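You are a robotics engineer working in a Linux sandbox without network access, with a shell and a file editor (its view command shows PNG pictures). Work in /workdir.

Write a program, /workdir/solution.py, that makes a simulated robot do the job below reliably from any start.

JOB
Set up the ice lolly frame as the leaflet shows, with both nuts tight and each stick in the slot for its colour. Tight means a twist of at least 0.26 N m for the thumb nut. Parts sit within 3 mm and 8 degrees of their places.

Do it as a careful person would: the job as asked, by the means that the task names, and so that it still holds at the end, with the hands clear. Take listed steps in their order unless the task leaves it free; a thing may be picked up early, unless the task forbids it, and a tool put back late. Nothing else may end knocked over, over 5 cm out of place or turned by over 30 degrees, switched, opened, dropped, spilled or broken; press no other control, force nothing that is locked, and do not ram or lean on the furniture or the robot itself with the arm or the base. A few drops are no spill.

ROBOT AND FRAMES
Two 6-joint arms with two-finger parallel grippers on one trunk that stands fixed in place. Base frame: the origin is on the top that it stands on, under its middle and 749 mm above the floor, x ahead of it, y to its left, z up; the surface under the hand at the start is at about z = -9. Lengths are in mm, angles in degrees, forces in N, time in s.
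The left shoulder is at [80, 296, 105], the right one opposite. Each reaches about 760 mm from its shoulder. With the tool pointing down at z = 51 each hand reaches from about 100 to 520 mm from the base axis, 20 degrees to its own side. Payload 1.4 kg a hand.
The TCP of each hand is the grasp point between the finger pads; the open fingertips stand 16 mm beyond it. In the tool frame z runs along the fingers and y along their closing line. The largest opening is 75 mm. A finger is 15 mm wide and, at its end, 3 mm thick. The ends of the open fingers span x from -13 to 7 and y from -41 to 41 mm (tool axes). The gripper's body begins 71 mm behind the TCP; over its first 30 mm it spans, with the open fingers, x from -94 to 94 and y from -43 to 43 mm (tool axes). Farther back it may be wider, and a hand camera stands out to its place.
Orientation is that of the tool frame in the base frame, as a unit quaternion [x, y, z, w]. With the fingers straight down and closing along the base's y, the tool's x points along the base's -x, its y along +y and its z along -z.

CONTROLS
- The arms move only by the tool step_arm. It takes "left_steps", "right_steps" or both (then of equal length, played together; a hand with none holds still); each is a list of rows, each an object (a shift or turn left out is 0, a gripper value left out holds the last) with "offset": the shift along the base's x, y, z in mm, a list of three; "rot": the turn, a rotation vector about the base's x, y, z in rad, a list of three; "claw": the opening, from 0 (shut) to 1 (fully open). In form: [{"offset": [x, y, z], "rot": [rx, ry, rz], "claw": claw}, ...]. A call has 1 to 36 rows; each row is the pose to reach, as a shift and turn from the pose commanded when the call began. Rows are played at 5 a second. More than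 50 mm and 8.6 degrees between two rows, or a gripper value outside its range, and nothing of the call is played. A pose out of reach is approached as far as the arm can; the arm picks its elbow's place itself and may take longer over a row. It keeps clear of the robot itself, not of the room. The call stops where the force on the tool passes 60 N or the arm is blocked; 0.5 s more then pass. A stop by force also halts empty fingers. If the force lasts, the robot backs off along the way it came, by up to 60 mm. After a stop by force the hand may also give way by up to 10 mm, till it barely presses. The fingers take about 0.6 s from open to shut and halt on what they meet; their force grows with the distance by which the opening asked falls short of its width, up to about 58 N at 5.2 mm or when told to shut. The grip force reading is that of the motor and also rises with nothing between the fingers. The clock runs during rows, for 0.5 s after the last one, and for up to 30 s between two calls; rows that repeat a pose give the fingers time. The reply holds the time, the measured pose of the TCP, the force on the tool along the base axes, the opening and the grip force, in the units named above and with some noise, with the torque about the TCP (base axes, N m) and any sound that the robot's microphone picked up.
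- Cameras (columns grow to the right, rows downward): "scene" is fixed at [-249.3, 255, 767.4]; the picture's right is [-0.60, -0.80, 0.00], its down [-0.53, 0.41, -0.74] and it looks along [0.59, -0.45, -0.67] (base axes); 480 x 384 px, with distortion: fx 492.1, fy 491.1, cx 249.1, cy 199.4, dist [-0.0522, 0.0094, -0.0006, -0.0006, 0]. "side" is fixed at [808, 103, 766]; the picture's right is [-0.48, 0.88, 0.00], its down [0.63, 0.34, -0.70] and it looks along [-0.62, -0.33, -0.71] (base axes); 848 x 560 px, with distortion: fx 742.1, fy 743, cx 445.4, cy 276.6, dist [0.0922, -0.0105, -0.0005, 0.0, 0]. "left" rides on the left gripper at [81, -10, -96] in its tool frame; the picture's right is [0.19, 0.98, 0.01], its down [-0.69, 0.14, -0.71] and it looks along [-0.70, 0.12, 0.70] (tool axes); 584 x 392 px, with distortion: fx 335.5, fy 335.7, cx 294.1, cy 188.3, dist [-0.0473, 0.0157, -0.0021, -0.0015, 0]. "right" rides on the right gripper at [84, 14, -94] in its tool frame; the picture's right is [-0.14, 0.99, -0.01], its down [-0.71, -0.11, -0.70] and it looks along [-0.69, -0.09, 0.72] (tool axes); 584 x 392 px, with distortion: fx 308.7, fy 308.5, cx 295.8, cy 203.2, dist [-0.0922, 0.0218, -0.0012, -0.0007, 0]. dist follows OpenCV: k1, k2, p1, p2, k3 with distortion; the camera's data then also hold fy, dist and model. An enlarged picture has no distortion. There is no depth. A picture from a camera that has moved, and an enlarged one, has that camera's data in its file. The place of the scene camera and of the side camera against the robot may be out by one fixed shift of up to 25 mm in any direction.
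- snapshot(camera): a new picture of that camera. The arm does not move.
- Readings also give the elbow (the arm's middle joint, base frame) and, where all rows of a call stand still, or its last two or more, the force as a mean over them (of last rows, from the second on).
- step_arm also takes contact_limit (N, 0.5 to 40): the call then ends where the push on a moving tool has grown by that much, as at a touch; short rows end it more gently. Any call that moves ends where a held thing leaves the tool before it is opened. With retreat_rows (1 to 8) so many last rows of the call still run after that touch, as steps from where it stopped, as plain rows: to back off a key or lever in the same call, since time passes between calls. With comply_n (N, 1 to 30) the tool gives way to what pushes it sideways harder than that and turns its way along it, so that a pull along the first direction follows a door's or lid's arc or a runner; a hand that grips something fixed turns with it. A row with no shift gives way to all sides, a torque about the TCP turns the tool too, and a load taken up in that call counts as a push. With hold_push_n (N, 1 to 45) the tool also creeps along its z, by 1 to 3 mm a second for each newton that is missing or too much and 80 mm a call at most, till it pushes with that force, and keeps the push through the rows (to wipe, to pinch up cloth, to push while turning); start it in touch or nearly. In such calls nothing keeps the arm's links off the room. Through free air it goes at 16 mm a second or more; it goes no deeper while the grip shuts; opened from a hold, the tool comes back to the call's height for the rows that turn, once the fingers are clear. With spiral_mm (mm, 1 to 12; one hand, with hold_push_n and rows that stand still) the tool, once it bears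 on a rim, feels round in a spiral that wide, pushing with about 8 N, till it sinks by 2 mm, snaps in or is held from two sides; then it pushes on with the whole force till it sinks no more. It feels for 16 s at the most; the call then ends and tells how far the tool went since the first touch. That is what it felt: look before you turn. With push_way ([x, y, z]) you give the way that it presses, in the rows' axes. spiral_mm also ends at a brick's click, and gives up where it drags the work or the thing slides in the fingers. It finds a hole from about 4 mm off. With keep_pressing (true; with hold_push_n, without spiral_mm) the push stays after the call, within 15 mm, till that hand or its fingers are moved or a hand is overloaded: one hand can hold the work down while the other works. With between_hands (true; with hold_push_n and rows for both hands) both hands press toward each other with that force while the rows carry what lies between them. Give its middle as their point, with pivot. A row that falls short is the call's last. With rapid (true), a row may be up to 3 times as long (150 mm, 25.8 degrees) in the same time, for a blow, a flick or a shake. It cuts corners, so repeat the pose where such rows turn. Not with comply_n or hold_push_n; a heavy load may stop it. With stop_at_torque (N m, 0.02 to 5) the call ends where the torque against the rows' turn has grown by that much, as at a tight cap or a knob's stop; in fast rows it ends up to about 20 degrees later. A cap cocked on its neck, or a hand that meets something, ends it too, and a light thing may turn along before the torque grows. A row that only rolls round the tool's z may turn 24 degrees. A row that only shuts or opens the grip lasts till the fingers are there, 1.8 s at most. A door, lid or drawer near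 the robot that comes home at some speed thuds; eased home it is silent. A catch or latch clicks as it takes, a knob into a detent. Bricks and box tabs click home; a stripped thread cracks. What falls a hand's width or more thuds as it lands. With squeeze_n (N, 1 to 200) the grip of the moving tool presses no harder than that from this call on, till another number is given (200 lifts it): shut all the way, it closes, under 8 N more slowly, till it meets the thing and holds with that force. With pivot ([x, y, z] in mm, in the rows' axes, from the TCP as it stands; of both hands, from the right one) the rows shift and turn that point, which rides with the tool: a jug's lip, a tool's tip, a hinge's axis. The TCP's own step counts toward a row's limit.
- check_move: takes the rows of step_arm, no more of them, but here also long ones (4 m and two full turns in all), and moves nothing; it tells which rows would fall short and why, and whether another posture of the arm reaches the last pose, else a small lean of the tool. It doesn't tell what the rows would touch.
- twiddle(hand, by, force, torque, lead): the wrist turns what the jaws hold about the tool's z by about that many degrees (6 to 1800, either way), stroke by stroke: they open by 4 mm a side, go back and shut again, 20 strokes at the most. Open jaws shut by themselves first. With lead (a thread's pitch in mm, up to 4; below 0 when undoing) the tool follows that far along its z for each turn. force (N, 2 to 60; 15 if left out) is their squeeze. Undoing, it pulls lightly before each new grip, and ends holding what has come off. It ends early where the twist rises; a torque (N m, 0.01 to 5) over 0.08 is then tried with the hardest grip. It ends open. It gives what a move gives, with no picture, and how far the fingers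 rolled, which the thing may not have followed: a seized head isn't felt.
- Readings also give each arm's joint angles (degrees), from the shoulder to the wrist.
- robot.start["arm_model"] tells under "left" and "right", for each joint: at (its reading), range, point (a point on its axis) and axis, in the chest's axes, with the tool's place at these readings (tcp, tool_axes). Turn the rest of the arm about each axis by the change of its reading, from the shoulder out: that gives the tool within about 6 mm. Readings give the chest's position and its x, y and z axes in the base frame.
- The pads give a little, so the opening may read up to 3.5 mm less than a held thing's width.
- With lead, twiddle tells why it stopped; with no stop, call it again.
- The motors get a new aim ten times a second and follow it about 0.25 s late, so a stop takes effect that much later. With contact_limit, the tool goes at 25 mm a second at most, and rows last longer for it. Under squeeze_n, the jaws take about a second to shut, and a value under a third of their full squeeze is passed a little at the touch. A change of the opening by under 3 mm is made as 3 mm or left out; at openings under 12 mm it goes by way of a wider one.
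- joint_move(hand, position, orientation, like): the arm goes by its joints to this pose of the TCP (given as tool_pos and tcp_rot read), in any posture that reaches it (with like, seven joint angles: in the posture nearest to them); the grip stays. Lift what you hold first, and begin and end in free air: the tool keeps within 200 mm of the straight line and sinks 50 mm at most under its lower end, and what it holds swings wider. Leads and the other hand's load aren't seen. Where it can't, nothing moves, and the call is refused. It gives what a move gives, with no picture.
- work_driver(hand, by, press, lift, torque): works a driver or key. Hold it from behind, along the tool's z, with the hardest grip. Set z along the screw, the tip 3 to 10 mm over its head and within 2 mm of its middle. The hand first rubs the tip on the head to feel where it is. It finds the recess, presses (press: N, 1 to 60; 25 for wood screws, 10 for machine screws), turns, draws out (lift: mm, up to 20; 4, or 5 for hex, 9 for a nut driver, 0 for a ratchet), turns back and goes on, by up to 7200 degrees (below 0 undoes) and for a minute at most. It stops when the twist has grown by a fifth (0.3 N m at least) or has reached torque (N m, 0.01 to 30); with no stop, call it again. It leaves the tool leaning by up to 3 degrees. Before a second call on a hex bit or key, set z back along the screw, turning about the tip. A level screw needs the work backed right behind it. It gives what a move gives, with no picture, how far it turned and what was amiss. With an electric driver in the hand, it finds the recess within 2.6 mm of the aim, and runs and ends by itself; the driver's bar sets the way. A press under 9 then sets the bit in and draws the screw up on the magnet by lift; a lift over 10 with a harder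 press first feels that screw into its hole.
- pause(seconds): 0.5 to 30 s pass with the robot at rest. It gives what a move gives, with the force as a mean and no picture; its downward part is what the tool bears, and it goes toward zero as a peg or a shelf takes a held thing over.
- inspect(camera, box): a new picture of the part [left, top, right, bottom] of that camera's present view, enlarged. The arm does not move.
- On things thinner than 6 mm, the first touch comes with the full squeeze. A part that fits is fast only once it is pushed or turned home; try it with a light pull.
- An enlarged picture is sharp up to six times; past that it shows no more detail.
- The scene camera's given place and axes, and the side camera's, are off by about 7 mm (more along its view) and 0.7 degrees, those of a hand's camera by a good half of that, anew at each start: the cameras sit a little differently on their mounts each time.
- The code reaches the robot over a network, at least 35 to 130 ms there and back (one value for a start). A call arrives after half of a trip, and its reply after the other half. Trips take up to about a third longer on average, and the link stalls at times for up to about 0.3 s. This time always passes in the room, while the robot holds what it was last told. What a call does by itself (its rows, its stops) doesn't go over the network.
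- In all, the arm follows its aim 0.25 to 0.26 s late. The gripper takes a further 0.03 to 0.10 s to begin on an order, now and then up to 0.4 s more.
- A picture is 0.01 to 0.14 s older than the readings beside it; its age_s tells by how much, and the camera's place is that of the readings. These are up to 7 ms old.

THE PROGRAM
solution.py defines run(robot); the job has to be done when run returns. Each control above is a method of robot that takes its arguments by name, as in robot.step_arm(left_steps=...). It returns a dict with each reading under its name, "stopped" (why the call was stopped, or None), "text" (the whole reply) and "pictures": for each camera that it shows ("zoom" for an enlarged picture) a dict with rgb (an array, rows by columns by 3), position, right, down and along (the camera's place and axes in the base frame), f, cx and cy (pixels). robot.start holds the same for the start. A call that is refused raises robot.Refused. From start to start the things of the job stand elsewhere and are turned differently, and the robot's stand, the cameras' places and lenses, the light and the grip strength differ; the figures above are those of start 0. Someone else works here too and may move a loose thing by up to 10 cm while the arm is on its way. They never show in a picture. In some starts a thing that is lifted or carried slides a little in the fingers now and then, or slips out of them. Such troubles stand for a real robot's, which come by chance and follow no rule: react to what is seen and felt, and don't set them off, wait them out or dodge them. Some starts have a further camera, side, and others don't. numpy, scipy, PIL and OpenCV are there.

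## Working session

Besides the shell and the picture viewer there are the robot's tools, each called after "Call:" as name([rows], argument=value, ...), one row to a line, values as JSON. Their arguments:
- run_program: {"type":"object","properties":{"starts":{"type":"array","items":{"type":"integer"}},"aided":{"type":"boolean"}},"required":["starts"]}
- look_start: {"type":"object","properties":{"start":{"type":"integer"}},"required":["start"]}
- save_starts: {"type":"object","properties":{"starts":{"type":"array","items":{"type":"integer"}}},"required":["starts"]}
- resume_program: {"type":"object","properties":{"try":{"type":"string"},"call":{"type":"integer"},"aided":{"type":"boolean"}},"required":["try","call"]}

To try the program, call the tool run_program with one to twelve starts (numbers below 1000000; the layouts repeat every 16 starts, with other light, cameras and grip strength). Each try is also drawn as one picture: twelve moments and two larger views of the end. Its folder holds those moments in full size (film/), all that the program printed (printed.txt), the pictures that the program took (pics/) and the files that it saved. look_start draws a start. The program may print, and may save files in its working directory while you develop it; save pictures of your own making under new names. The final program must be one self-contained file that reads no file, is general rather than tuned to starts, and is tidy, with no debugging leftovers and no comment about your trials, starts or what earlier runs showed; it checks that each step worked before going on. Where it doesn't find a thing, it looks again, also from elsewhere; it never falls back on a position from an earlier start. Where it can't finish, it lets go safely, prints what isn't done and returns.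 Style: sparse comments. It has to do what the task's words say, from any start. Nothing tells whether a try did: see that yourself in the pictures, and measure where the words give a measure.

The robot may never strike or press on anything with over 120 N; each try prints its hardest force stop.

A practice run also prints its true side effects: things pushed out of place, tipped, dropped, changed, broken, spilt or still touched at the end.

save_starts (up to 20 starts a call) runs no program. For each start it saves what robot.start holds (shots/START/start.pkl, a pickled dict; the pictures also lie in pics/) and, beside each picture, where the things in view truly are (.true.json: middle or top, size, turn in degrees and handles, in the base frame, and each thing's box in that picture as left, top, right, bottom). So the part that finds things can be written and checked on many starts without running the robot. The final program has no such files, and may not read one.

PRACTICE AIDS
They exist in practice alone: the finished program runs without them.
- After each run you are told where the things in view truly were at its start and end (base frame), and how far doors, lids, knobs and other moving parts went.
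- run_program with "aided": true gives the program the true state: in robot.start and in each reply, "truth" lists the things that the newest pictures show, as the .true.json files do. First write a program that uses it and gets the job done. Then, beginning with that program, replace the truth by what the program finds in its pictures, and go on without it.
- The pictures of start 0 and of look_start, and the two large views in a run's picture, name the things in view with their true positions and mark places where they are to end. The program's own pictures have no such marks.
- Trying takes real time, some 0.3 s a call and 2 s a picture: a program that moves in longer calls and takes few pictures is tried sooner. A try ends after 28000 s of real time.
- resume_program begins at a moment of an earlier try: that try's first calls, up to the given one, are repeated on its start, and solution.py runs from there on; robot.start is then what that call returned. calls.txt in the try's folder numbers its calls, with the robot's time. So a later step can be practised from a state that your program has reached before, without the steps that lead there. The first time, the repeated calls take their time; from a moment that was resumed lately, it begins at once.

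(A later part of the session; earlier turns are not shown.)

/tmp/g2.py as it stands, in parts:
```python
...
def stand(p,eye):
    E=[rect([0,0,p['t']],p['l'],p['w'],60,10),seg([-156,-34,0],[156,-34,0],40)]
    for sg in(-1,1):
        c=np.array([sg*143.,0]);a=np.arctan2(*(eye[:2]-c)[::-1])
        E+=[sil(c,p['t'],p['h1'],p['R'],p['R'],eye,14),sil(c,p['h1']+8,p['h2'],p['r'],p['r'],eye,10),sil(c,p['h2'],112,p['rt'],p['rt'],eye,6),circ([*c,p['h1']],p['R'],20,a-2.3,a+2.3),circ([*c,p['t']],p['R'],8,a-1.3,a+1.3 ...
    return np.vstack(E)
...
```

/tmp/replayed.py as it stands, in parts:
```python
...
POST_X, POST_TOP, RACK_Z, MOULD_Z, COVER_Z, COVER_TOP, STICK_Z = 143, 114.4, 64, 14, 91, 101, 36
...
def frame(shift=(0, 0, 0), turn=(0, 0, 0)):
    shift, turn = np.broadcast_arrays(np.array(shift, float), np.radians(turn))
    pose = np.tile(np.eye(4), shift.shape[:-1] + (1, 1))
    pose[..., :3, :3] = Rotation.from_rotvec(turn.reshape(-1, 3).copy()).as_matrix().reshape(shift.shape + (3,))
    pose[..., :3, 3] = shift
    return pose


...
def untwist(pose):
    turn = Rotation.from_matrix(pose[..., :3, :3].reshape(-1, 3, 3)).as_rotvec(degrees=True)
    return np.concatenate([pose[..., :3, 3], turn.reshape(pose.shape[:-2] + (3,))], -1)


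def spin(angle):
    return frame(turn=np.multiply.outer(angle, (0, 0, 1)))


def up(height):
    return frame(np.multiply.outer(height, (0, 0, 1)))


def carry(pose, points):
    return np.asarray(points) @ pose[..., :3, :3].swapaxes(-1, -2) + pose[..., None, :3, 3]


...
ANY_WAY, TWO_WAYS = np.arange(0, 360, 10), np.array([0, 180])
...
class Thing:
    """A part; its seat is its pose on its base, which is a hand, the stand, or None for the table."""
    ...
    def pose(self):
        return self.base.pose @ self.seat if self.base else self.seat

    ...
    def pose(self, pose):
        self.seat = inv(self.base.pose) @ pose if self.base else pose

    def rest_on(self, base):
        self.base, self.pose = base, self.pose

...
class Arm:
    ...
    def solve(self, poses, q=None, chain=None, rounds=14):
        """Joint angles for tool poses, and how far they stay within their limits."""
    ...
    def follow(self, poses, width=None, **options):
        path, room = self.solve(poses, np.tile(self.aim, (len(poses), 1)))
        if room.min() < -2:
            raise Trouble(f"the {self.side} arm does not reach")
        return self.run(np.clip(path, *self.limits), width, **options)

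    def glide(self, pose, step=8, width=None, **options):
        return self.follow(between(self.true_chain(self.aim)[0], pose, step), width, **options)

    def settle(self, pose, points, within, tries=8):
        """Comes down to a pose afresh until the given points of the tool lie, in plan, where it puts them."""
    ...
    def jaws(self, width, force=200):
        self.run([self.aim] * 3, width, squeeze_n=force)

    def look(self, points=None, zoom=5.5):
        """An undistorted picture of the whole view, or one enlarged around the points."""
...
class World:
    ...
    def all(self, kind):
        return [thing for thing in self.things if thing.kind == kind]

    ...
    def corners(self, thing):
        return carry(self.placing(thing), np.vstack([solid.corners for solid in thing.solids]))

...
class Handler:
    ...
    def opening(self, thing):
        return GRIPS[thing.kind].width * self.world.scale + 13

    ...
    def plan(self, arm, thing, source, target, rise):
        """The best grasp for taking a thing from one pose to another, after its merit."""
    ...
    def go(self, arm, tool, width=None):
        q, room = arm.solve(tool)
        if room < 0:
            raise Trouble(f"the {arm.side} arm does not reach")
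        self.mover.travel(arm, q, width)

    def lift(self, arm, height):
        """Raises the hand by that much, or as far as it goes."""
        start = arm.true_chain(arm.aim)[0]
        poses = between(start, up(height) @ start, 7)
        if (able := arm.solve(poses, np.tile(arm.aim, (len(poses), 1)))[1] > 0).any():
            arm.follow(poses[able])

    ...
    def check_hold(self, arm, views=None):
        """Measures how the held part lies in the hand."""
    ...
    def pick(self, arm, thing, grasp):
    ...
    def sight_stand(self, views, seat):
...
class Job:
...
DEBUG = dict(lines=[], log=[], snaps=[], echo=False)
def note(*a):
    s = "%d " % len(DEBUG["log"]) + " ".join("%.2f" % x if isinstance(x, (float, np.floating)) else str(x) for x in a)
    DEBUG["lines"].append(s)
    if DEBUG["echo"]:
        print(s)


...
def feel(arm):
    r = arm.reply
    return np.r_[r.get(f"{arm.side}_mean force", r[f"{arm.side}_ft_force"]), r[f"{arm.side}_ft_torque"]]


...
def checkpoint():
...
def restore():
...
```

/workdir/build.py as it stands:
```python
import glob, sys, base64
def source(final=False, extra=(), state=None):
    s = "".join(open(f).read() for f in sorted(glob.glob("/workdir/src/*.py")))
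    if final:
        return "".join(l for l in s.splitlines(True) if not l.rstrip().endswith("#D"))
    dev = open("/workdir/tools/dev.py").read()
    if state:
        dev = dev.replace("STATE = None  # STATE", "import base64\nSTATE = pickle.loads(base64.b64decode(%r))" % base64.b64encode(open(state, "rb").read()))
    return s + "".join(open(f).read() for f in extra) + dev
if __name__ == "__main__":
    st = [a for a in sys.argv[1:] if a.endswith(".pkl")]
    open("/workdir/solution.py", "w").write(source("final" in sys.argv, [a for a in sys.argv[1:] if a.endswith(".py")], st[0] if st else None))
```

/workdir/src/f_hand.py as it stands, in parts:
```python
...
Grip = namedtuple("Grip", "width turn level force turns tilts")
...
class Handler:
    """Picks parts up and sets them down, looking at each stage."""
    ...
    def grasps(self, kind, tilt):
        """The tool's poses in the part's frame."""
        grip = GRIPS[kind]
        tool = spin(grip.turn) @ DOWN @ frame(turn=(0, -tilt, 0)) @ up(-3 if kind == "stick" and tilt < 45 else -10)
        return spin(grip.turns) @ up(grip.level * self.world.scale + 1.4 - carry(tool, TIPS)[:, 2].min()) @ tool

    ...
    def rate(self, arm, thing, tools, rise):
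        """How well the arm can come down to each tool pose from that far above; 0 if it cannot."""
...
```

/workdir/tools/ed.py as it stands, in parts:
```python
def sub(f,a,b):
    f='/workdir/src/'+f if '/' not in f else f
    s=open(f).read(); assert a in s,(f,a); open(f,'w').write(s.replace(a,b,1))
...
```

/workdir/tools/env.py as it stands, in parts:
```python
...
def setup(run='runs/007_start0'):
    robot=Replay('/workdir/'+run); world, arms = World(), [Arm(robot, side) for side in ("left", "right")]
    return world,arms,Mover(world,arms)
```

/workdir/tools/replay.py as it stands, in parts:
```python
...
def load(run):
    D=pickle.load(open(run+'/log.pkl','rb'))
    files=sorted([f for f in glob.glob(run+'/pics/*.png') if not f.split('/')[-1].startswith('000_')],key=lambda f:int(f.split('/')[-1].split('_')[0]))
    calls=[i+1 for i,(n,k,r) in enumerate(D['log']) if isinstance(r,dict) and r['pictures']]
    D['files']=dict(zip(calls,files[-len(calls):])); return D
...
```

```bash
cd /workdir && cat src/f_hand.py src/g_job.py tools/dev.py
```

```text
# ---------------------------------------------------------------- handling

DOWN = frame(turn=(0, 180, 0))
TIPS = [(-6, 0, 16), (7, 0, 16)]
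TOUCH = 9
# width between the pads, turn of the closing line from the part's y, level that the fingertips stay above,
# squeeze, turns that leave the part the same, tilts of the hand about the closing line
Grip = namedtuple("Grip", "width turn level force turns tilts")
LEANS = (0, 10, 20, 30, 40, 52, -10, -20, -30, -40)
GRIPS = {
    "rack": Grip(48, 0, 0, 200, TWO_WAYS, (0,)),
    "cover": Grip(48, 0, 0, 200, TWO_WAYS, (0,)),
    "mould": Grip(33, 0, 63, 30, ANY_WAY, LEANS),
    "nut": Grip(27, 0, 1.5, 30, ANY_WAY, (0,)),
    "stick": Grip(14, 90, 71, 25, TWO_WAYS, LEANS),
}


class Lost(Trouble):
    """A part is not where it was last seen."""


class Handler:
    """Picks parts up and sets them down, looking at each stage."""

    def __init__(self, world, mover):
        self.world, self.mover = world, mover

    def grasps(self, kind, tilt):
        """The tool's poses in the part's frame."""
        grip = GRIPS[kind]
        tool = spin(grip.turn) @ DOWN @ frame(turn=(0, -tilt, 0)) @ up(-3 if kind == "stick" and tilt < 45 else -10)
        return spin(grip.turns) @ up(grip.level * self.world.scale + 1.4 - carry(tool, TIPS)[:, 2].min()) @ tool

    def opening(self, thing):
        return GRIPS[thing.kind].width * self.world.scale + 13

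    def rate(self, arm, thing, tools, rise):
        """How well the arm can come down to each tool pose from that far above; 0 if it cannot."""
        q, room = arm.solve(up(np.array([0, 0.25, 1]) * rise)[:, None] @ tools)
        room, marks = room.min(0), np.zeros(len(tools))
        balls = hand_balls(self.opening(thing), arm.mount[:3, 3])
        if (able := room > 0.5).any():
            q = q[:, able].reshape(-1, 6)
            height, ahead = self.mover.headroom(arm, q, balls)
            gap = np.minimum(self.mover.clearance(arm, q, balls, [thing]), ahead) * (height > 0.4)
            marks[able] = (1 - np.exp(-room[able] / 5)) * (1 - np.exp(-(gap.reshape(3, -1).min(0) - 0.5).clip(0) / 5))
        return marks

    def plan(self, arm, thing, source, target, rise):
        """The best grasp for taking a thing from one pose to another, after its merit."""
        options = []
        for tilt in GRIPS[thing.kind].tilts:
            grasps = self.grasps(thing.kind, tilt)
            picks = self.rate(arm, thing, source @ grasps, 45)
            places = self.rate(arm, thing, target @ grasps, rise) if picks.any() else picks
            options.append((picks.max() * places.max() * (1 - abs(tilt) / 130), grasps[picks.argmax()]))
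        return max(options, key=first)

    def go(self, arm, tool, width=None):
        q, room = arm.solve(tool)
        if room < 0:
            raise Trouble(f"the {arm.side} arm does not reach")
        self.mover.travel(arm, q, width)

    def lift(self, arm, height):
        """Raises the hand by that much, or as far as it goes."""
        start = arm.true_chain(arm.aim)[0]
        poses = between(start, up(height) @ start, 7)
        if (able := arm.solve(poses, np.tile(arm.aim, (len(poses), 1)))[1] > 0).any():
            arm.follow(poses[able])

    def sight(self, arm, thing, views):
        """Takes one more look at a loose part and corrects its place."""
        before, turn = thing.pose, 0.01 if thing.kind in ("mould", "nut") else 1
        views.append(arm.look(self.world.corners(thing)))
        if level(thing):
            quality = self.world.fit(views[-1:], thing, on_table(2.5, turn, 0.6))
        else:
            self.world.fit(views, thing, (2, 2, 1, 2, 2, 4), frame(self.world.corners(thing).mean(0)))
            quality = self.world.quality(views[-1:], thing) or 0
        note("   sight", thing, quality, untwist(inv(before) @ thing.pose))  #D
        if quality < SEEN:
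            truth(thing)  #D
            thing.pose = before
            raise Lost(thing)

    def feel_hold(self, arm):
        thing = arm.held
        if arm.width < 0.5 * GRIPS[thing.kind].width:
            arm.held = None
            thing.rest_on(None)
            raise Lost(thing)

    def check_hold(self, arm, views=None):
        """Measures how the held part lies in the hand."""
        self.feel_hold(arm)
        thing, before = arm.held, arm.held.seat
        for spread in ((2, 0.6, 2, 0.7, 3, 0.7), (6, 0.6, 6, 2, 15, 3)):
            thing.seat = before
            corners = self.world.corners(thing)
            views = views or [arm.look(np.vstack([corners - 2 * spread[0], corners + 2 * spread[0]]))]
            quality = self.world.fit(views, thing, spread, arm.pose @ up(10))
            note("   hold", thing, arm.width, quality, untwist(up(-10) @ thing.seat @ inv(before) @ up(10)), thing.sd)  #D
            if quality > SEEN:
                return
            views = None
        thing.seat = before
        raise Trouble(f"the {thing} does not lie in the hand as it should")

    def pick(self, arm, thing, grasp):
        note("pick", thing, arm.side, untwist(thing.pose), "tilt", lean(grasp @ DOWN))  #D
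        tool = thing.pose @ grasp
        above = self.world.corners(thing)[:, 2].max() + 3 - carry(tool, TIPS)[:, 2].min()
        self.go(arm, up(max(above + 10, 45 + 30 * min(tool[2, 0], 0))) @ tool, self.opening(thing))
        views = []
        for height in (above, 0):
            self.sight(arm, thing, views)
            tool = up(height) @ thing.pose @ grasp
            if arm.glide(tool, 5, contact_limit=TOUCH):
                raise Trouble(f"the hand met something on its way to the {thing}")
        self.sight(arm, thing, views)
        if norm((thing.pose @ grasp - tool)[:3, 3]) > 3:
            raise Trouble(f"the {thing} has shifted")
        arm.settle(thing.pose @ grasp, TIPS, 0.8, 3)
        arm.jaws(0, GRIPS[thing.kind].force)
        note("   shut", arm.width, untwist(inv(thing.pose @ grasp) @ arm.pose), feel(arm))  #D
        arm.held = thing
        thing.rest_on(arm)
        thing.seat = frame((0, -carry(thing.seat, grasp[None, :3, 3])[0, 1], 0)) @ thing.seat
        self.feel_hold(arm)
        self.lift(arm, 45)
        self.check_hold(arm)

    def sight_stand(self, views, seat):
        stand = self.world.all("stand")[0]
        level(stand)
        before = stand.pose
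        quality = self.world.fit(views, stand, (2, 2, 0.4, 0.02, 0.02, 0.02), stand.pose @ seat)
        note("   stand", quality, untwist(inv(before @ seat) @ stand.pose @ seat), stand.sd)  #D
        if quality < 0.55:
            stand.pose = before
            raise Lost(stand)

    def present(self, arm, seat, entry):
        """Brings the held part over its seat, which it enters that far above; returns the seat as it is to be turned."""
        thing, stand = arm.held, self.world.all("stand")[0]
        seats = seat @ spin(GRIPS[thing.kind].turns)
        marks = self.rate(arm, thing, stand.pose @ seats @ inv(thing.seat), entry + 10)
        if not marks.any():
            raise Trouble(f"the {thing} cannot be set in as it is held")
        seat = seats[marks.argmax()]
        hover = stand.pose @ seat @ up(entry + 10) @ inv(thing.seat)
        if thing.kind in PLATES:
            asides = frame(np.outer((130, -160, 105, -135, 0), hover[:3, 0] * (1, 1, 0)) - 55 * stand.pose[:3, 1]) @ hover
            q, room = arm.solve(asides)
            self.go(arm, asides[((room > 1) & (self.mover.clearance(arm, q, self.mover.balls(arm, arm.width)) > 7)).argmax()])
            views = [arm.look()]
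            self.check_hold(arm, views)
            self.sight_stand(views, seat)
            arm.glide(stand.pose @ seat @ up(entry + 10) @ inv(thing.seat), 12)
        else:
            self.go(arm, hover)
            self.check_hold(arm)
            around = carry(stand.pose @ seat, list(product((-35, 35), (-35, 35), (entry - 15, entry + 15))))
            self.sight_stand([arm.look(around)], seat)
        return seat

    def enter(self, arm, mouth, depth):
        """Feeds the held part that deep past the pose where it enters, trying again where it catches."""
        thing = arm.held
        reach = POST_X * self.world.scale * (thing.kind in PLATES)
        ends = np.array([(-reach, 0, 0), (reach, 0, 0)])

        def feed(pose):
            arm.glide(pose @ up(-depth) @ inv(thing.seat), 1.5, contact_limit=TOUCH)
            self.check_hold(arm)
            note("   entered", attempt, carry(inv(mouth) @ thing.pose, ends).ravel(), feel(arm))  #D
            return carry(inv(mouth) @ thing.pose, ends)[:, 2] < -depth / 2

        for attempt in range(10):
            guess = mouth @ spin(137 * attempt) @ frame((0.8 * max(attempt - 1, 0) ** 0.5, 0, 0)) @ spin(-137 * attempt)
            arm.glide(guess @ up(5) @ inv(thing.seat), 4)
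            self.check_hold(arm)
            arm.glide(guess @ up(2) @ inv(thing.seat), 2)
            arm.settle(guess @ up(2) @ inv(thing.seat), carry(thing.seat, ends), 1.2 if thing.kind == "mould" else 0.6, 5)
            inside = feed(guess)
            if inside.sum() == 1:
                # One post is in: swing the plate about it until the other hole drops over its post.
                end = ends[inside][0]
                hinge = mouth @ frame(carry(inv(mouth) @ thing.pose, [end])[0] * (1, 1, 0))
                for angle in (0, 0.25, -0.25, 0.5, -0.5, 0.75, -0.75, 1, -1):
                    swung = hinge @ spin(angle) @ frame(-end)
                    arm.glide(swung @ up(-4) @ inv(thing.seat), 0.7)
                    note("   swing", angle, carry(inv(mouth) @ thing.pose, ends).ravel(), feel(arm))  #D
                    if carry(inv(mouth) @ thing.pose, [-end])[0, 2] < -2.5 and (inside := feed(swung)).all():
                        break
            if inside.all():
                return
        raise Trouble(f"the {thing} does not go in")

    def let_go(self, arm, base):
        thing = arm.held
        arm.jaws(self.opening(thing))
        arm.held = None
        thing.rest_on(base)
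        self.lift(arm, 40)

    def lower(self, arm, seat):
        thing, stand = arm.held, self.world.all("stand")[0]
        if thing.kind in PLATES:
            stand.pose = stand.pose @ seat @ twist(untwist(inv(stand.pose @ seat) @ thing.pose) * (0.7, 0.7, 0, 0, 0, 0.7)) @ inv(seat)
        for attempt in range(5):
            wobble = twist(self.world.random.normal(size=6) * (0.5, 0.5, 0, 0, 0, 0.15) * (attempt > 0))
            arm.glide(stand.pose @ seat @ wobble @ up(-0.5) @ inv(thing.seat), 4, contact_limit=TOUCH + 2 * attempt)
            self.feel_hold(arm)
            note("   down", untwist(inv(stand.pose @ seat) @ thing.pose), feel(arm))  #D
            if (inv(stand.pose @ seat) @ thing.pose)[2, 3] < 1.5:
                return
            self.lift(arm, 2)
            self.check_hold(arm)
        raise Trouble(f"the {thing} does not go down")

    def check_seat(self, arm, thing, seat):
        thing.seat = seat
        corners = self.world.corners(thing)
        quality = self.world.fit([arm.look(corners)], thing, (1.5, 1.5, 1, 0.7, 0.7, 4), thing.pose @ up(GRIPS[thing.kind].level))
        miss = untwist(inv(seat) @ thing.seat)
        note("   seated", quality, miss)  #D
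        truth(thing)  #D
        if quality < SEEN:
            thing.rest_on(None)
            raise Lost(thing)
        thing.seat = seat


# ---------------------------------------------------------------- the job

Step = namedtuple("Step", "kind colour x z entry")


class Job:
    def __init__(self, robot):
        self.world, self.arms = World(), [Arm(robot, side) for side in ("left", "right")]
        self.mover = Mover(self.world, self.arms)
        self.survey, self.handler = Survey(self.world, self.mover), Handler(self.world, self.mover)
        self.arm = None
        DEBUG.update(world=self.world, arms=self.arms, mover=self.mover, job=self)  #D

    def prepare(self):
        for arm in self.arms:
            self.mover.draw_back(arm)
        self.arm = self.survey.explore()
        report()  #D
        self.order = self.survey.read_leaflet(self.arm)

    def steps(self):
        return [Step("rack", None, 0, RACK_Z, POST_TOP),
                *[Step("mould", None, x, MOULD_Z, RACK_Z + 10) for x in PLACES[::-1]],
                Step("cover", None, 0, COVER_Z, POST_TOP),
                *[Step("stick", colour, x, STICK_Z, COVER_TOP) for colour, x in zip(self.order, PLACES)]]

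    def use(self, arm):
        self.mover.make_way(arm)
        self.arm = arm
        if not arm.calibrated:
            self.survey.calibrate(arm)

    def install(self, step):
        world, handler, stand = self.world, self.handler, self.world.all("stand")[0]
        seat, entry = frame(np.multiply((step.x, 0, step.z), world.scale)), (step.entry - step.z) * world.scale
        options = []
        for thing, arm in product(world.all(step.kind), self.arms):
            if not thing.base and thing.colour == step.colour:
                merit, grasp = handler.plan(arm, thing, thing.pose, stand.pose @ seat, entry + 10)
                options.append((merit * (1 if arm is self.arm else 0.3), arm, thing, grasp))
        note("STEP", step, [round(float(o[0]), 2) for o in options])  #D
        merit, arm, thing, grasp = max(options, key=first)
        if not merit:
            raise Trouble(f"the {thing} cannot be reached")
        self.use(arm)
        if step.kind == "cover":
            self.survey.measure_stand(arm)
        handler.pick(arm, thing, grasp)
        seat = handler.present(arm, seat, entry)
        handler.enter(arm, stand.pose @ seat @ up(entry), 7)
        handler.lower(arm, seat)
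        handler.let_go(arm, stand)
        handler.check_seat(arm, thing, seat)

    def do(self, step):
        for attempt in range(4):
            checkpoint()  #D
            try:
                return self.install(step)
            except Trouble as trouble:
                note("TROUBLE", type(trouble).__name__, trouble)  #D
                if self.arm.held:
                    raise
                self.handler.lift(self.arm, 50)
                if isinstance(trouble, Lost):
                    self.survey.find_again(self.arm, trouble.args[0])
        raise Trouble("gave up")


def run(robot):
    job = Job(robot)
    if not restore():
        job.prepare()
    for step in job.steps()[sum(bool(t.base) for t in job.world.things):]:
        job.do(step)
    job.mover.park(job.arm)


import pickle, time, traceback, sys
np.set_printoptions(precision=2, suppress=True, linewidth=250)
DEBUG = dict(lines=[], log=[], snaps=[], echo=False)


def note(*a):
    s = "%d " % len(DEBUG["log"]) + " ".join("%.2f" % x if isinstance(x, (float, np.floating)) else str(x) for x in a)
    DEBUG["lines"].append(s)
    if DEBUG["echo"]:
        print(s)


def report():
    w = DEBUG["world"]
    note("scale", "%.4f" % w.scale, w.scale * 312)
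    for t in w.things:
        note("  at", t, untwist(t.pose))
    for a in DEBUG["arms"]:
        note("  cal", a.side, a.errors[:36])


def feel(arm):
    r = arm.reply
    return np.r_[r.get(f"{arm.side}_mean force", r[f"{arm.side}_ft_force"]), r[f"{arm.side}_ft_torque"]]


def truth(thing):
    r = DEBUG["log"][-1][2]
    c = [t for t in r.get("truth", []) if t["name"].endswith(thing.kind)]
    st = [t for t in r.get("truth", []) if t["name"].endswith("stand")]
    if c:
        mid = DEBUG["world"].corners(thing)
        mid = (mid.min(0) + mid.max(0)) / 2
        t = min(c, key=lambda t: norm(t["centre"] - mid))
        note("      TRUE", t["name"], t["centre"], t["yaw"], "tilt", t["tilt"], "off", (t["centre"] - mid).round(1), "stand", [(t["centre"], t["yaw"]) for t in st])


def checkpoint():
    w, arms = DEBUG["world"], DEBUG["arms"]
    bases = [None] + arms + w.things
    state = dict(scale=w.scale, things=[(t.kind, t.colour, t.seat, bases.index(t.base)) for t in w.things],
                 arms=[{k: getattr(a, k) for k in ("errors", "calibrated", "aim", "play", "q", "mount", "width")} for a in arms],
                 start=dict(next((r for n, k, r in DEBUG["log"][::-1] if n == "step_arm" and isinstance(r, dict)), DEBUG["start"]), arm_model=DEBUG["start"]["arm_model"]),
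                 extra={k: v for k, v in vars(w).items() if k in ("clutter", "vacant")}, order=DEBUG["job"].order, arm=arms.index(DEBUG["job"].arm))
    if not DEBUG["echo"]:
        state["call"] = len(DEBUG["log"]) + (STATE["call"] if STATE else 0)
        pickle.dump(state, open("state_%d.pkl" % state["call"], "wb"))
        note("CHECKPOINT", state["call"])


STATE = None  # STATE


def restore():
    if STATE is None:
        return False
    w, arms = DEBUG["world"], DEBUG["arms"]
    w.scale = STATE["scale"]
    vars(w).update(STATE["extra"])
    DEBUG["job"].order, DEBUG["job"].arm = STATE["order"], arms[STATE["arm"]]
    w.things = [Thing(k, seat, c) for k, c, seat, _ in STATE["things"]]
    bases = [None] + arms + w.things
    for t, (*_, b) in zip(w.things, STATE["things"]):
        t.base = bases[b]
        if t.base in arms:
            t.base.held = t
    for a, d in zip(arms, STATE["arms"]):
        vars(a).update(d)
        a.width = 0
        DEBUG["mover"].blanks[a] = a.look()
        a.width = d["width"]
    return True


class Logged:
    def __init__(s, robot):
        s.r, s.start, s.Refused = robot, STATE["start"] if STATE else robot.start, robot.Refused
        DEBUG["start"] = s.start

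    def __getattr__(s, n):
        def f(**k):
            try:
                r = getattr(s.r, n)(**k)
            except s.Refused as e:
                DEBUG["log"].append((n, k, str(e)))
                note("REFUSED", n, str(e))
                raise
            q = dict(r, pictures={c: {a: b for a, b in p.items() if a != "rgb"} for c, p in r["pictures"].items()})
            DEBUG["log"].append((n, k, q))
            if "sound" in r["text"] or "heard" in r["text"]:
                note("SOUND", [l for l in r["text"].split("\n") if "sound" in l or "heard" in l])
            return r
        return f


_view_init, _fit = View.__init__, World.fit


def _init(self, picture, arm):
    _view_init(self, picture, arm)
    self.call = len(DEBUG["log"])


def _fit2(self, views, thing, *a, **k):
    q = _fit(self, views, thing, *a, **k)
    for v in views:
        e = self.outline(v, thing)
        DEBUG["snaps"].append((v.call, len(DEBUG["log"]), str(thing), q, np.float32(v.project(e[:, :3])[0]), np.float16(v.agreement(e, 2))))
    return q


View.__init__, World.fit, _run = _init, _fit2, run


def run(robot):
    t0, c0 = time.time(), time.process_time()
    try:
        _run(Logged(robot))
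    except Exception:
        note(traceback.format_exc())
        print("EXC", traceback.format_exc().splitlines()[-1][:200])
    finally:
        note("real", time.time() - t0, "cpu", time.process_time() - c0)
        if not DEBUG["echo"]:
            open("notes.txt", "w").write("\n".join(DEBUG["lines"]) + "\n")
            start = dict(robot.start, pictures={c: {a: b for a, b in p.items() if a != "rgb"} for c, p in robot.start["pictures"].items()})
            pickle.dump(dict(start=start, log=DEBUG["log"], snaps=DEBUG["snaps"]), open("log.pkl", "wb"))
```

View /workdir/start0/pics/000_scene.png

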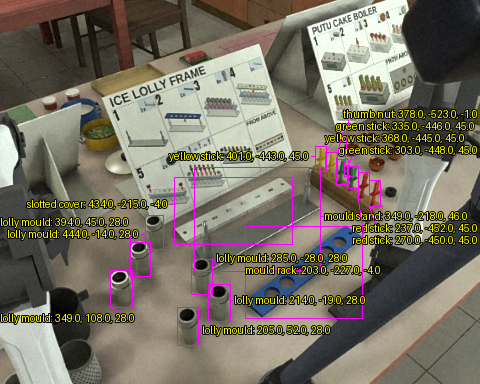

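```bash
cd /workdir && ls runs runs/012_start2 runs/011_start2 | head -80; cat tools/n.sh tools/calls.py tools/show.py tools/env.py tools/ed.py exp/views.py; cat runs/012_start2/notes.txt | tail -50
```

```text
runs:
002_start0
004_start0
005_start0
005_start12
005_start3
006_start0
007_start0
007_start3
008_start0
008_start1
009_start0
009_start1
009_start2
009_start4
010_start2
011_start2
012_start2

runs/011_start2:
calls.txt
film
film.png
log.pkl
notes.txt
pics
printed.txt
solution.py
state_225.pkl
state_267.pkl
state_294.pkl

runs/012_start2:
calls.txt
film
film.png
log.pkl
notes.txt
pics
printed.txt
solution.py
views.pkl
#!/bin/bash
# n.sh RUN from to : notes between calls, without the survey chatter
awk -v a=${2:-0} -v b=${3:-99999} '$1+0>=a && $1+0<=b && $1 ~ /^[0-9]+$/' /workdir/runs/$1/notes.txt | grep -v "calib view\|round \|  at \|  cal \|CHECKP" | sed -E 's/  +/ /g; s/\[ /[/g; s/ \]/]/g; s/stand \[\(.*//' | cut -c1-${4:-170}
import pickle,sys,numpy as np
np.set_printoptions(precision=2,suppress=True,linewidth=200)
D=pickle.load(open('/workdir/runs/'+sys.argv[1]+'/log.pkl','rb'))
for i in range(int(sys.argv[2]),min(int(sys.argv[3]),len(D['log']))+1):
    n,k,r=D['log'][i-1]
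    if isinstance(r,str): print(i,n,r); continue
    if 't' not in r: print(i,n); continue
    s=k.get('hand') or ('left' if 'left_steps' in k and 'right_steps' not in k else 'right'); rows=k.get(s+'_steps',[{}])
    o={a:b for a,b in k.items() if 'steps' not in a}
    print(i,r['t'],s[0],len(rows),np.round(rows[-1].get('offset',0),1),o or '','|',r[s+'_tool_pos'],r[s+'_ft_force'],r[s+'_ft_torque'],r[s+'_gripper_width'],r[s+'_grasp_force'],(r['stopped'] or '')[:130])
import sys,cv2,numpy as np
from PIL import Image
from replay import load
from mont import mont
# show.py run:call,call run:call ...   (overlays the last fits on those pictures)
ims=[]
for a in sys.argv[1:]:
    run,calls=a.split(':');D=load('/workdir/runs/'+run)
    for c in calls.split(','):
        raw=c.endswith('r');c=int(c.rstrip('r'));c=max(k for k in D['files'] if k<=c)
        im=np.array(Image.open(D['files'][c]).convert('RGB'));S=[s for s in D['snaps'] if s[0]==c]
        last={}
        for s in S:last[(s[2],tuple(np.round(s[4].mean(0)/40)) if len(s[4]) else 0)]=s
        for s in ([] if raw else last.values()):
            for u,g in zip(s[4],s[5]): cv2.circle(im,(int(u[0]*8),int(u[1]*8)),6,(0,255,0) if g>.5 else (255,0,0),-1,cv2.LINE_AA,3)
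        cv2.putText(im,f'{run}:{c}',(4,385),0,.5,(255,255,0));ims.append(im)
mont(ims,'/tmp/a.png',min(3,len(ims)) if len(ims)!=4 else 2)
import sys; sys.path.append('/workdir/tools'); sys.path.append('/workdir')
from replay import *
from mont import mont
import build, time
G={'__name__':'sol'}; open('/tmp/env_src.py','w').write(build.source()); exec(compile(build.source(),'/tmp/env_src.py','exec'),G); G['DEBUG']['echo']=True
globals().update({k:v for k,v in G.items() if k!='__name__'})
def setup(run='runs/007_start0'):
    robot=Replay('/workdir/'+run); world, arms = World(), [Arm(robot, side) for side in ("left", "right")]
    return world,arms,Mover(world,arms)
def sub(f,a,b):
    f='/workdir/src/'+f if '/' not in f else f
    s=open(f).read(); assert a in s,(f,a); open(f,'w').write(s.replace(a,b,1))
def cut(f,a,b,new):
    f='/workdir/src/'+f if '/' not in f else f
    s=open(f).read(); i=s.index(a); j=s.index(b,i) if b else len(s); open(f,'w').write(s[:i]+new+s[j:])


def run(robot):
    job = Job(robot)
    restore()
    w, arm = job.world, job.arm
    sticks = sorted(w.all("stick"), key=lambda t: t.pose[0, 3])
    out = {}
    for name, t, n in (("far", sticks[-1], 7), ("near", sticks[0], 7), ("nut", w.all("nut")[0], 4)):
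        out[name] = (t.pose, [])
        for _ in range(n):
            c = w.corners(t)
            job.mover.vantage(arm, c[::3], novelty=2)
            v = arm.look(c)
            out[name][1].append((v.rgb, v.f, v.centre, v.pose))
    pickle.dump((w.scale, out), open("views.pkl", "wb"))
58 real 75.17 cpu 2.79
```

```bash
cd /workdir && tools/n.sh 011_start2 0 999 | tail -70; cat runs/011_start2/printed.txt | head -40
```

```text
16 measured 0.78 [-0.97 1.09 0.01 0. -0.01 0.11] [0.02 0.02 0.01 0.01 0.01 0.01]
16 pick cover right [434.28 -130.53 0. 0. -0.01 -81.33] tilt 0.00
18 sight cover 0.91 [-0.82 0.9 0.08 -0.01 0.01 -0.12]
20 sight cover 0.89 [0.12 0.02 -0.25 -0. 0. -0.02]
22 sight cover 0.89 [0.06 0.31 -0.01 0. -0. -0.]
24 settle 2 [-0.45 0.64 -0.41 -0.43 0.64 -0.4]
25 shut 49.50 [-0.18 0.19 -0.04 -0.13 -0.02 -0.14] [-2.04 -1.16 0.67 0.08 0. 0.]
27 hold cover 49.50 0.87 [0.13 0.86 0.21 0.59 0.08 -0.02] [0.14 0.05 0.18 0.4 0.09 0.04]
29 hold cover 49.50 0.87 [0.22 -0.29 -0.02 0.17 0.09 -0.] [0.13 0.05 0.17 0.41 0.09 0.04]
29 stand 0.69 [-0.63 0.5 -0.09 -0. 0. 0.] [0.15 0.11 0.35 0.02 0.02 0.02]
32 hold cover 49.50 0.86 [-0.35 0.03 0.36 0.18 -0.13 0.02] [0.13 0.05 0.17 0.4 0.09 0.04]
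37 settle 4 [0.24 0.65 0.41 0.47 0.67 -0.86]
39 hold cover 49.50 0.86 [-0.26 0.34 -0.07 0.02 -0.05 0.03] [0.13 0.05 0.17 0.41 0.09 0.04]
39 entered 0 [-147.85 0.69 -7.57 149.14 -0.13 -7.06] [1.3 0.3 -1. 0.04 0.02 -0.07]
40 stopped right stopped in row 5 (right hand): the force on the tool changed by as much as was asked; the commanded pose now lies on the row's line, as far along as the 
40 down [0. 0.12 8.56 0.64 0.12 -0.04] [-2.3 -1.7 -2.2 0.07 -0.01 0.07]
42 hold cover 49.50 0.86 [0.02 -0.16 -0.21 0.07 -0.15 0.03] [0.13 0.05 0.17 0.41 0.09 0.04]
43 down [-0.66 0.13 0.36 -0.38 -0.08 -0.02] [0.4 -0.3 1.2 0.03 0.02 -0.01]
46 seated 0.87 [-0.78 -0.14 0.85 -0.45 0.01 0.08]
46 TRUE slotted cover [352.0, -184.0, 99.0] -85.00 tilt 0 off [6. -3.6 -1.4] 
46 STEP Step(kind='stick', colour='green', x=np.float64(-105.0), z=36, entry=101) [0.0, 0.49, 0.0, 0.44]
46 pick green stick right [315.36 -405.91 6.23 0.93 1.82 97.12] tilt 30.00
48 sight green stick 0.78 [0.25 2.04 -0.68 0.09 -0.39 -0.7]
50 sight green stick 0.84 [0.32 2. -0.36 1.58 -0.03 -0.71]
52 sight green stick 0.78 [0.15 1.09 -0.75 1.43 -0.16 -0.57]
53 settle 1 [0.47 -0.14 -0.18 0.46 -0.12 -0.16]
54 shut 13.80 [0.8 0.21 0.3 0.41 -0.17 -0.11] [0.07 -0.05 0.25 0.02 0.03 0.03]
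56 hold green stick 13.80 0.80 [-0.23 0.26 0.15 -0.17 -0.35 0.08] [0.79 0.27 1.11 0.48 1.99 0.62]
58 hold green stick 13.80 0.77 [-0.53 0.32 1.48 0.26 -0.78 -0.06] [0.78 0.29 1.12 0.5 1.87 0.62]
59 stand 0.92 [0.1 0.16 -0.06 0. 0.01 0.] [0.13 0.25 0.25 0.02 0.02 0.02]
61 hold green stick 13.80 0.76 [-0.4 -0.08 0.39 0.24 -0.22 -0.04] [0.78 0.29 1.1 0.45 1.07 0.61]
67 settle 4 [0.17 -1.21 -1.03 0.17 -1.21 -1.03]
69 hold green stick 13.80 0.87 [-0.15 -0.06 0.13 0.13 -0.64 0.01] [0.79 0.28 1.11 0.48 1.86 0.62]
69 entered 0 [-1.1 0.34 -7.15 -1.1 0.34 -7.15] [2.3 0.9 1.2 -0.03 0.05 0.04]
70 down [-1.42 -0.78 -0.74 -0.49 0.85 -0.37] [0.8 1.2 1.9 0. 0.04 -0.02]
73 seated 0.74 [-0.4 -0.19 -0.53 0.02 -0.08 -0.4]
73 TRUE green stick [343.0, -76.0, 92.0] -85.00 tilt 0 off [6.7 -3. 3.3] 
73 STEP Step(kind='stick', colour='yellow', x=np.float64(-63.0), z=36, entry=101) [0.0, 0.52, 0.0, 0.54]
73 pick yellow stick right [421.79 -395.06 6.23 0.03 0.73 102.21] tilt 20.00
75 sight yellow stick 0.74 [0.87 1.01 -0.77 0.11 -0.21 -1.46]
77 sight yellow stick 0.75 [0.23 2.29 -0.75 1.82 -0.33 -1.85]
79 sight yellow stick 0.81 [-0.27 2.74 -0.73 2.1 -0.01 -2.33]
80 settle 1 [0.57 0.83 -0.6 0.55 0.85 -0.54]
81 shut 13.80 [0.39 -0.39 -0.47 0.4 -0.29 -0.17] [0.24 -0.03 0.05 -0.03 0. 0.]
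83 hold yellow stick 13.80 0.81 [-0.62 -0.05 1.32 0.21 -2.23 -0.1] [0.84 0.3 1.2 0.44 1.87 0.65]
85 hold yellow stick 13.80 0.77 [-0.28 -0.07 0.25 0.24 -1.39 -0.07] [0.86 0.3 1.16 0.41 1.47 0.65]
86 stand 0.85 [0.11 0.37 0. 0. 0.01 0.01] [0.08 0.16 0.21 0.02 0.02 0.02]
88 hold yellow stick 13.80 0.83 [0.02 0.23 0.59 -0.05 -1.5 0.05] [0.88 0.3 1.22 0.35 0.97 0.65]
90 settle 1 [0.4 0.44 -0.37 0.4 0.44 -0.37]
91 stopped right stopped in row 6 (right hand): the force on the tool changed by as much as was asked; the commanded pose now lies on the row's line, as far along as the 
92 hold yellow stick 13.80 0.85 [-0.22 0.08 0.02 0.12 0.8 -0.04] [0.9 0.3 1.18 0.43 1.7 0.65]
92 entered 0 [-1.35 2.07 -5.44 -1.35 2.07 -5.44] [-0.6 -1. 0.2 -0.01 0.03 -0.03]
93 stopped right stopped in row 2 (right hand): the force on the tool changed by as much as was asked; the commanded pose now lies on the row's line, as far along as the 
93 down [-1.46 2.24 62.26 0.67 0.71 -0.05] [-3.8 -2.4 -2.6 -0.01 -0.03 -0.03]
95 hold yellow stick 13.80 0.86 [-0.35 -0.08 0.68 0.22 -0.68 -0.07] [0.9 0.31 1.22 0.43 1.76 0.66]
96 stopped right stopped in row 3 (right hand): the force on the tool changed by as much as was asked; the commanded pose now lies on the row's line, as far along as the 
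96 down [-1.61 -0.12 61.67 -0.19 0.96 -0.09] [-2.6 -2.5 -2.2 -0.01 -0.01 0.]
98 hold yellow stick 13.80 0.87 [-0.32 0.03 0.42 0.05 -0.51 -0.] [0.91 0.31 1.19 0.43 1.75 0.66]
99 stopped right stopped in row 4 (right hand): the force on the tool changed by as much as was asked; the commanded pose now lies on the row's line, as far along as the 
99 down [-0.99 -1.09 61.15 -0.74 0.79 -0.01] [-2.9 -1.9 -3.3 -0.03 -0.05 -0.02]
101 hold yellow stick 13.80 0.87 [-0.04 -0.21 -0.33 0.06 0.11 -0.02] [0.91 0.32 1.16 0.42 1.7 0.66]
102 stopped right stopped in row 4 (right hand): the force on the tool changed by as much as was asked; the commanded pose now lies on the row's line, as far along as the
102 down [-1.6 -0.82 61.07 -0.91 0.85 0.08] [-4.3 -3.7 -3.9 0. -0.04 0.02]
104 hold yellow stick 13.80 0.88 [0.12 0.04 0.55 -0.09 -0.04 0.01] [0.91 0.31 1.17 0.43 1.73 0.66]
105 stopped right stopped in row 4 (right hand): the force on the tool changed by as much as was asked; the commanded pose now lies on the row's line, as far along as the
105 down [-1.04 -0.4 60.43 -0.41 0.52 0.25] [-2.5 -0.3 0. -0.04 0.03 -0.02]
107 hold yellow stick 13.80 0.87 [-0.53 -0. -0.1 0.05 0.27 0.] [0.91 0.32 1.17 0.42 1.7 0.66]
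107 TROUBLE Trouble the yellow stick does not go down
107 Traceback (most recent call last):
107 real 180.19 cpu 11.53
EXC <run_path>.Trouble: the yellow stick does not go down
```

View /workdir/runs/011_start2/film.png

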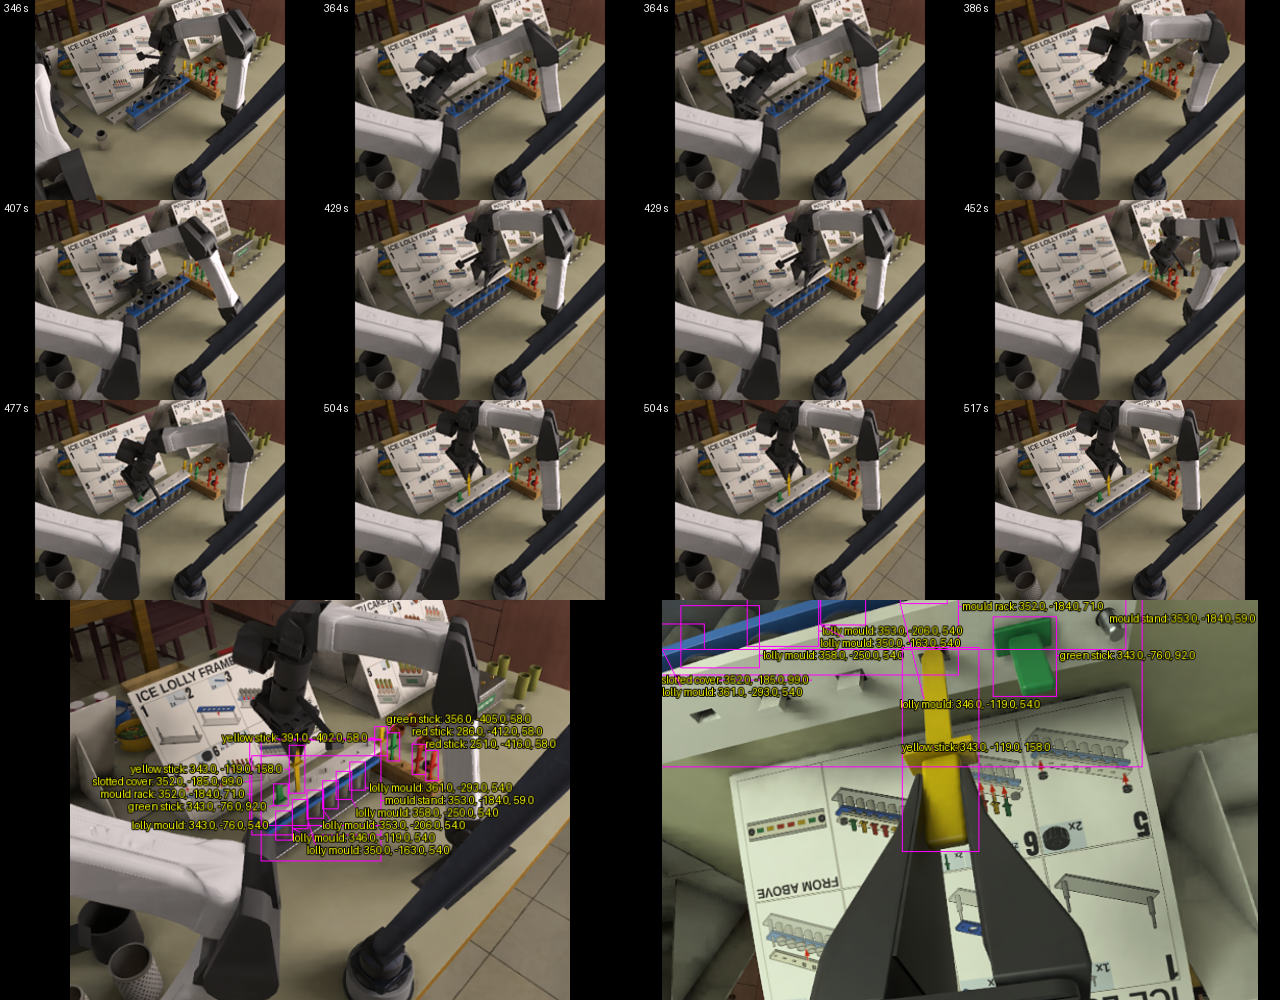

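```bash
cd /workdir && export OMP_NUM_THREADS=1 && python3 - <<'E'
import sys; sys.path.append('tools')
from ed import *
sub('f_hand.py','"nut": Grip(27, 0, 1.5, 30, ANY_WAY, (0,)),','"nut": Grip(27, 0, 1.5, 30, ANY_WAY, (0, 10, 20, 30, -10, -20)),')
E
cat > /tmp/t.py <<'E'
import sys; sys.path.append('/workdir/tools')
from env import *
import pickle
world,arms,mover=setup('runs/009_start2')
S=pickle.load(open('/workdir/runs/011_start2/state_267.pkl','rb'))
world.scale=S['scale']; world.things=[Thing(k,seat,c) for k,c,seat,_ in S['things']]
bases=[None]+arms+world.things
for t,(*_,b) in zip(world.things,S['things']): t.base=bases[b]
for a,d in zip(arms,S['arms']): vars(a).update(d)
h=Handler(world,mover); stand=world.all('stand')[0]; nut=world.all('nut')[0]
print(arms[1].errors[:6], arms[1].limits)
for x in (-POST_X,POST_X):
  for arm in arms:
    for z in (POST_TOP+3,COVER_TOP):
      for tilt in (0,10,20,30):
        p=stand.pose@frame(np.multiply((x,0,z),world.scale))
        m=h.rate(arm,nut,p@h.grasps('nut',tilt),1)
        print(x,arm.side,z,tilt,''.join('%d'%min(9,int(10*v)) if v else '.' for v in m))
E
python3 /tmp/t.py
```

```text
[ 0.01 -0.01 -0.32  1.07 -0.64  2.39] [[-148.  -88.    2.  -88.    2. -118.]
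 [ 173.  118.  175.   88.  178.  118.]]
-143 left 117.4 0 ....................................
-143 left 117.4 10 ....................................
-143 left 117.4 20 ....................................
-143 left 117.4 30 1...................................
-143 left 101 0 ....................................
-143 left 101 10 ....................................
-143 left 101 20 ....................................
-143 left 101 30 ....................................
-143 right 117.4 0 .665432............123456...........
-143 right 117.4 10 ...145678888888888876531............
-143 right 117.4 20 ....268999999999999886..............
-143 right 117.4 30 .....78999999999999986..............
-143 right 101 0 .233222221110001112222233...........
-143 right 101 10 .112233333333333333333221...........
-143 right 101 20 ...02333333333333333332.............
-143 right 101 30 ....1333333333333333331.............
143 left 117.4 0 ....................................
143 left 117.4 10 ....................................
143 left 117.4 20 ....................................
143 left 117.4 30 ....................................
143 left 101 0 ....................................
143 left 101 10 ....................................
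143 left 101 20 ....................................
143 left 101 30 ....................................
143 right 117.4 0 777777777777777778883...........7888
143 right 117.4 10 88899999999999888765............4677
143 right 117.4 20 8999999999999998863...............47
143 right 117.4 30 899999999999999974.................5
143 right 101 0 333333333333333333331...........3333
143 right 101 10 33333333333333333332............1333
143 right 101 20 3333333333333333332..............123
143 right 101 30 3333333333333333320...............12
```

```bash
cd /workdir && export OMP_NUM_THREADS=1 && cat > exp/nut1.py <<'E'


def tr(tag):
    r = DEBUG["log"][-1][2]
    note("   T", tag, [(t["name"][-5:], t["centre"], t["yaw"], t.get("tilt"), {k: v for k, v in t.items() if k not in ("name", "centre", "yaw", "tilt", "size", "box", "top")}) for t in r.get("truth", []) if t["name"][-3:] in ("nut", "and")])


def run(robot):
    job = Job(robot)
    restore()
    w, arm, h = job.world, job.arm, job.handler
    stand = w.all("stand")[0]
    seat, entry = frame(np.multiply((POST_X, 0, COVER_TOP), w.scale)), (POST_TOP - COVER_TOP) * w.scale
    options = [(*h.plan(arm, t, t.pose, stand.pose @ seat, entry + 10), t) for t in w.all("nut")]
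    note([o[0] for o in options])
    _, grasp, nut = max(options, key=first)
    h.pick(arm, nut, grasp)
    tr("picked")
    seats = seat @ spin(ANY_WAY)
    marks = h.rate(arm, nut, stand.pose @ seats @ inv(nut.seat), entry + 10)
    q = arm.solve(stand.pose @ seats @ inv(nut.seat))[0]
    note(marks, q[:, 5])
    ok = marks > 0
    starts = [i for i in range(36) if ok[i] and not ok[(i + 1) % 36]]
    runs = []
    for i in starts:
        n = 0
        while ok[(i - n - 1) % 36]:
            n += 1
        runs.append((n, i))
    n, i = max(runs)
    note("run", n, i)
    seat = seats[i]
    mouth = stand.pose @ seat @ up(entry)
    h.go(arm, mouth @ up(10) @ inv(nut.seat))
    h.check_hold(arm)
    around = carry(stand.pose @ seat, list(product((-35, 35), (-35, 35), (entry - 15, entry + 15))))
    h.sight_stand([arm.look(around)], seat)
    mouth = stand.pose @ seat @ up(entry)
    arm.glide(mouth @ up(2) @ inv(nut.seat), 2)
    arm.settle(mouth @ up(2) @ inv(nut.seat), carry(nut.seat, [(0, 0, 0)]), 0.5, 5)
    arm.look(w.corners(nut)); tr("over")
    arm.glide(mouth @ up(-8) @ inv(nut.seat), 0.5, contact_limit=7)
    arm.run([arm.aim] * 3)
    note("touch", untwist(inv(mouth) @ nut.pose), feel(arm))
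    h.check_hold(arm); tr("touch")
    z = (inv(mouth) @ nut.pose)[2, 3]
    checkpoint()
    for k in range(0, n * 10 - 29, 30):
        a = np.arange(k + 7.5, k + 30.1, 7.5)
        arm.follow(mouth @ up(z - 0.7 - a / 360 * 1.25) @ spin(-a) @ inv(nut.seat))
        note("turn", k + 30, untwist(inv(mouth) @ nut.pose), feel(arm))
        arm.look(w.corners(nut)); tr("turn")
    arm.jaws(h.opening(nut))
    arm.held = None
    nut.rest_on(stand)
    h.lift(arm, 15)
    arm.look(w.corners(nut)); tr("free")
    checkpoint()
E
python3 build.py runs/011_start2/state_267.pkl exp/nut1.py
```

```text
(no output)
```

Call:
resume_program(try="011_start2", call=267, aided=true)

```text
start 2: the program ran to its end; ended at 489 s after 42 calls; force stops 0; side effects: the hand isn't clear of lolly stand; picture: runs/013_start2/film.png
truly, at the start (base frame, mm): mould stand middle [353.0, -184.0, 59.0], turned -85.0 degrees; mould rack middle [215.0, -189.0, 5.0], turned -75.0 degrees; slotted cover middle [442.0, -134.0, 5.0], turned -82.0 degrees; lolly mould middle [194.0, 17.0, 40.0], turned -78.0 degrees; green stick middle [322.0, -409.0, 58.0], turned -84.0 degrees; lolly mould middle [151.0, 81.0, 40.0], turned -85.0 degrees; yellow stick middle [390.0, -402.0, 58.0], turned -84.0 degrees; lolly mould middle [282.0, 22.0, 40.0], turned -96.0 degrees; red stick middle [252.0, -416.0, 58.0], turned -84.0 degrees; lolly mould middle [210.0, 114.0, 40.0], turned -73.0 degrees; red stick middle [285.0, -412.0, 58.0], turned -84.0 degrees; lolly mould middle [350.0, 44.0, 40.0], turned -88.0 degrees; yellow stick middle [428.0, -399.0, 58.0], turned -84.0 degrees; lolly mould middle [318.0, 113.0, 40.0], turned -81.0 degrees; green stick middle [355.0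, -406.0, 58.0], turned -84.0 degrees; thumb nut middle [219.0, -489.0, 8.0], turned -82.0 degrees
truly, at the end (base frame, mm): mould stand middle [353.0, -184.0, 59.0], turned -85.0 degrees; mould rack middle [352.0, -184.0, 71.0], turned 95.0 degrees; slotted cover middle [353.0, -184.0, 99.0], turned -85.0 degrees; lolly mould middle [361.0, -293.0, 54.0], turned -127.0 degrees; green stick middle [322.0, -409.0, 58.0], turned -84.0 degrees; lolly mould middle [358.0, -250.0, 54.0], turned -94.0 degrees; yellow stick middle [390.0, -402.0, 58.0], turned -84.0 degrees; lolly mould middle [353.0, -206.0, 54.0], turned -114.0 degrees; red stick middle [252.0, -416.0, 58.0], turned -84.0 degrees; lolly mould middle [347.0, -119.0, 54.0], turned 19.0 degrees; red stick middle [285.0, -412.0, 58.0], turned -84.0 degrees; lolly mould middle [350.0, -163.0, 54.0], turned -69.0 degrees; yellow stick middle [428.0, -399.0, 58.0], turned -84.0 degrees; lolly mould middle [343.0, -76.0, 54.0], turned -93.0 degrees; green stick middle [355.0, -406.0, 58.0], turned -84.0 degrees; thumb nut middle [366.0, -332.0, 119.0], turned -118.0 degrees
```

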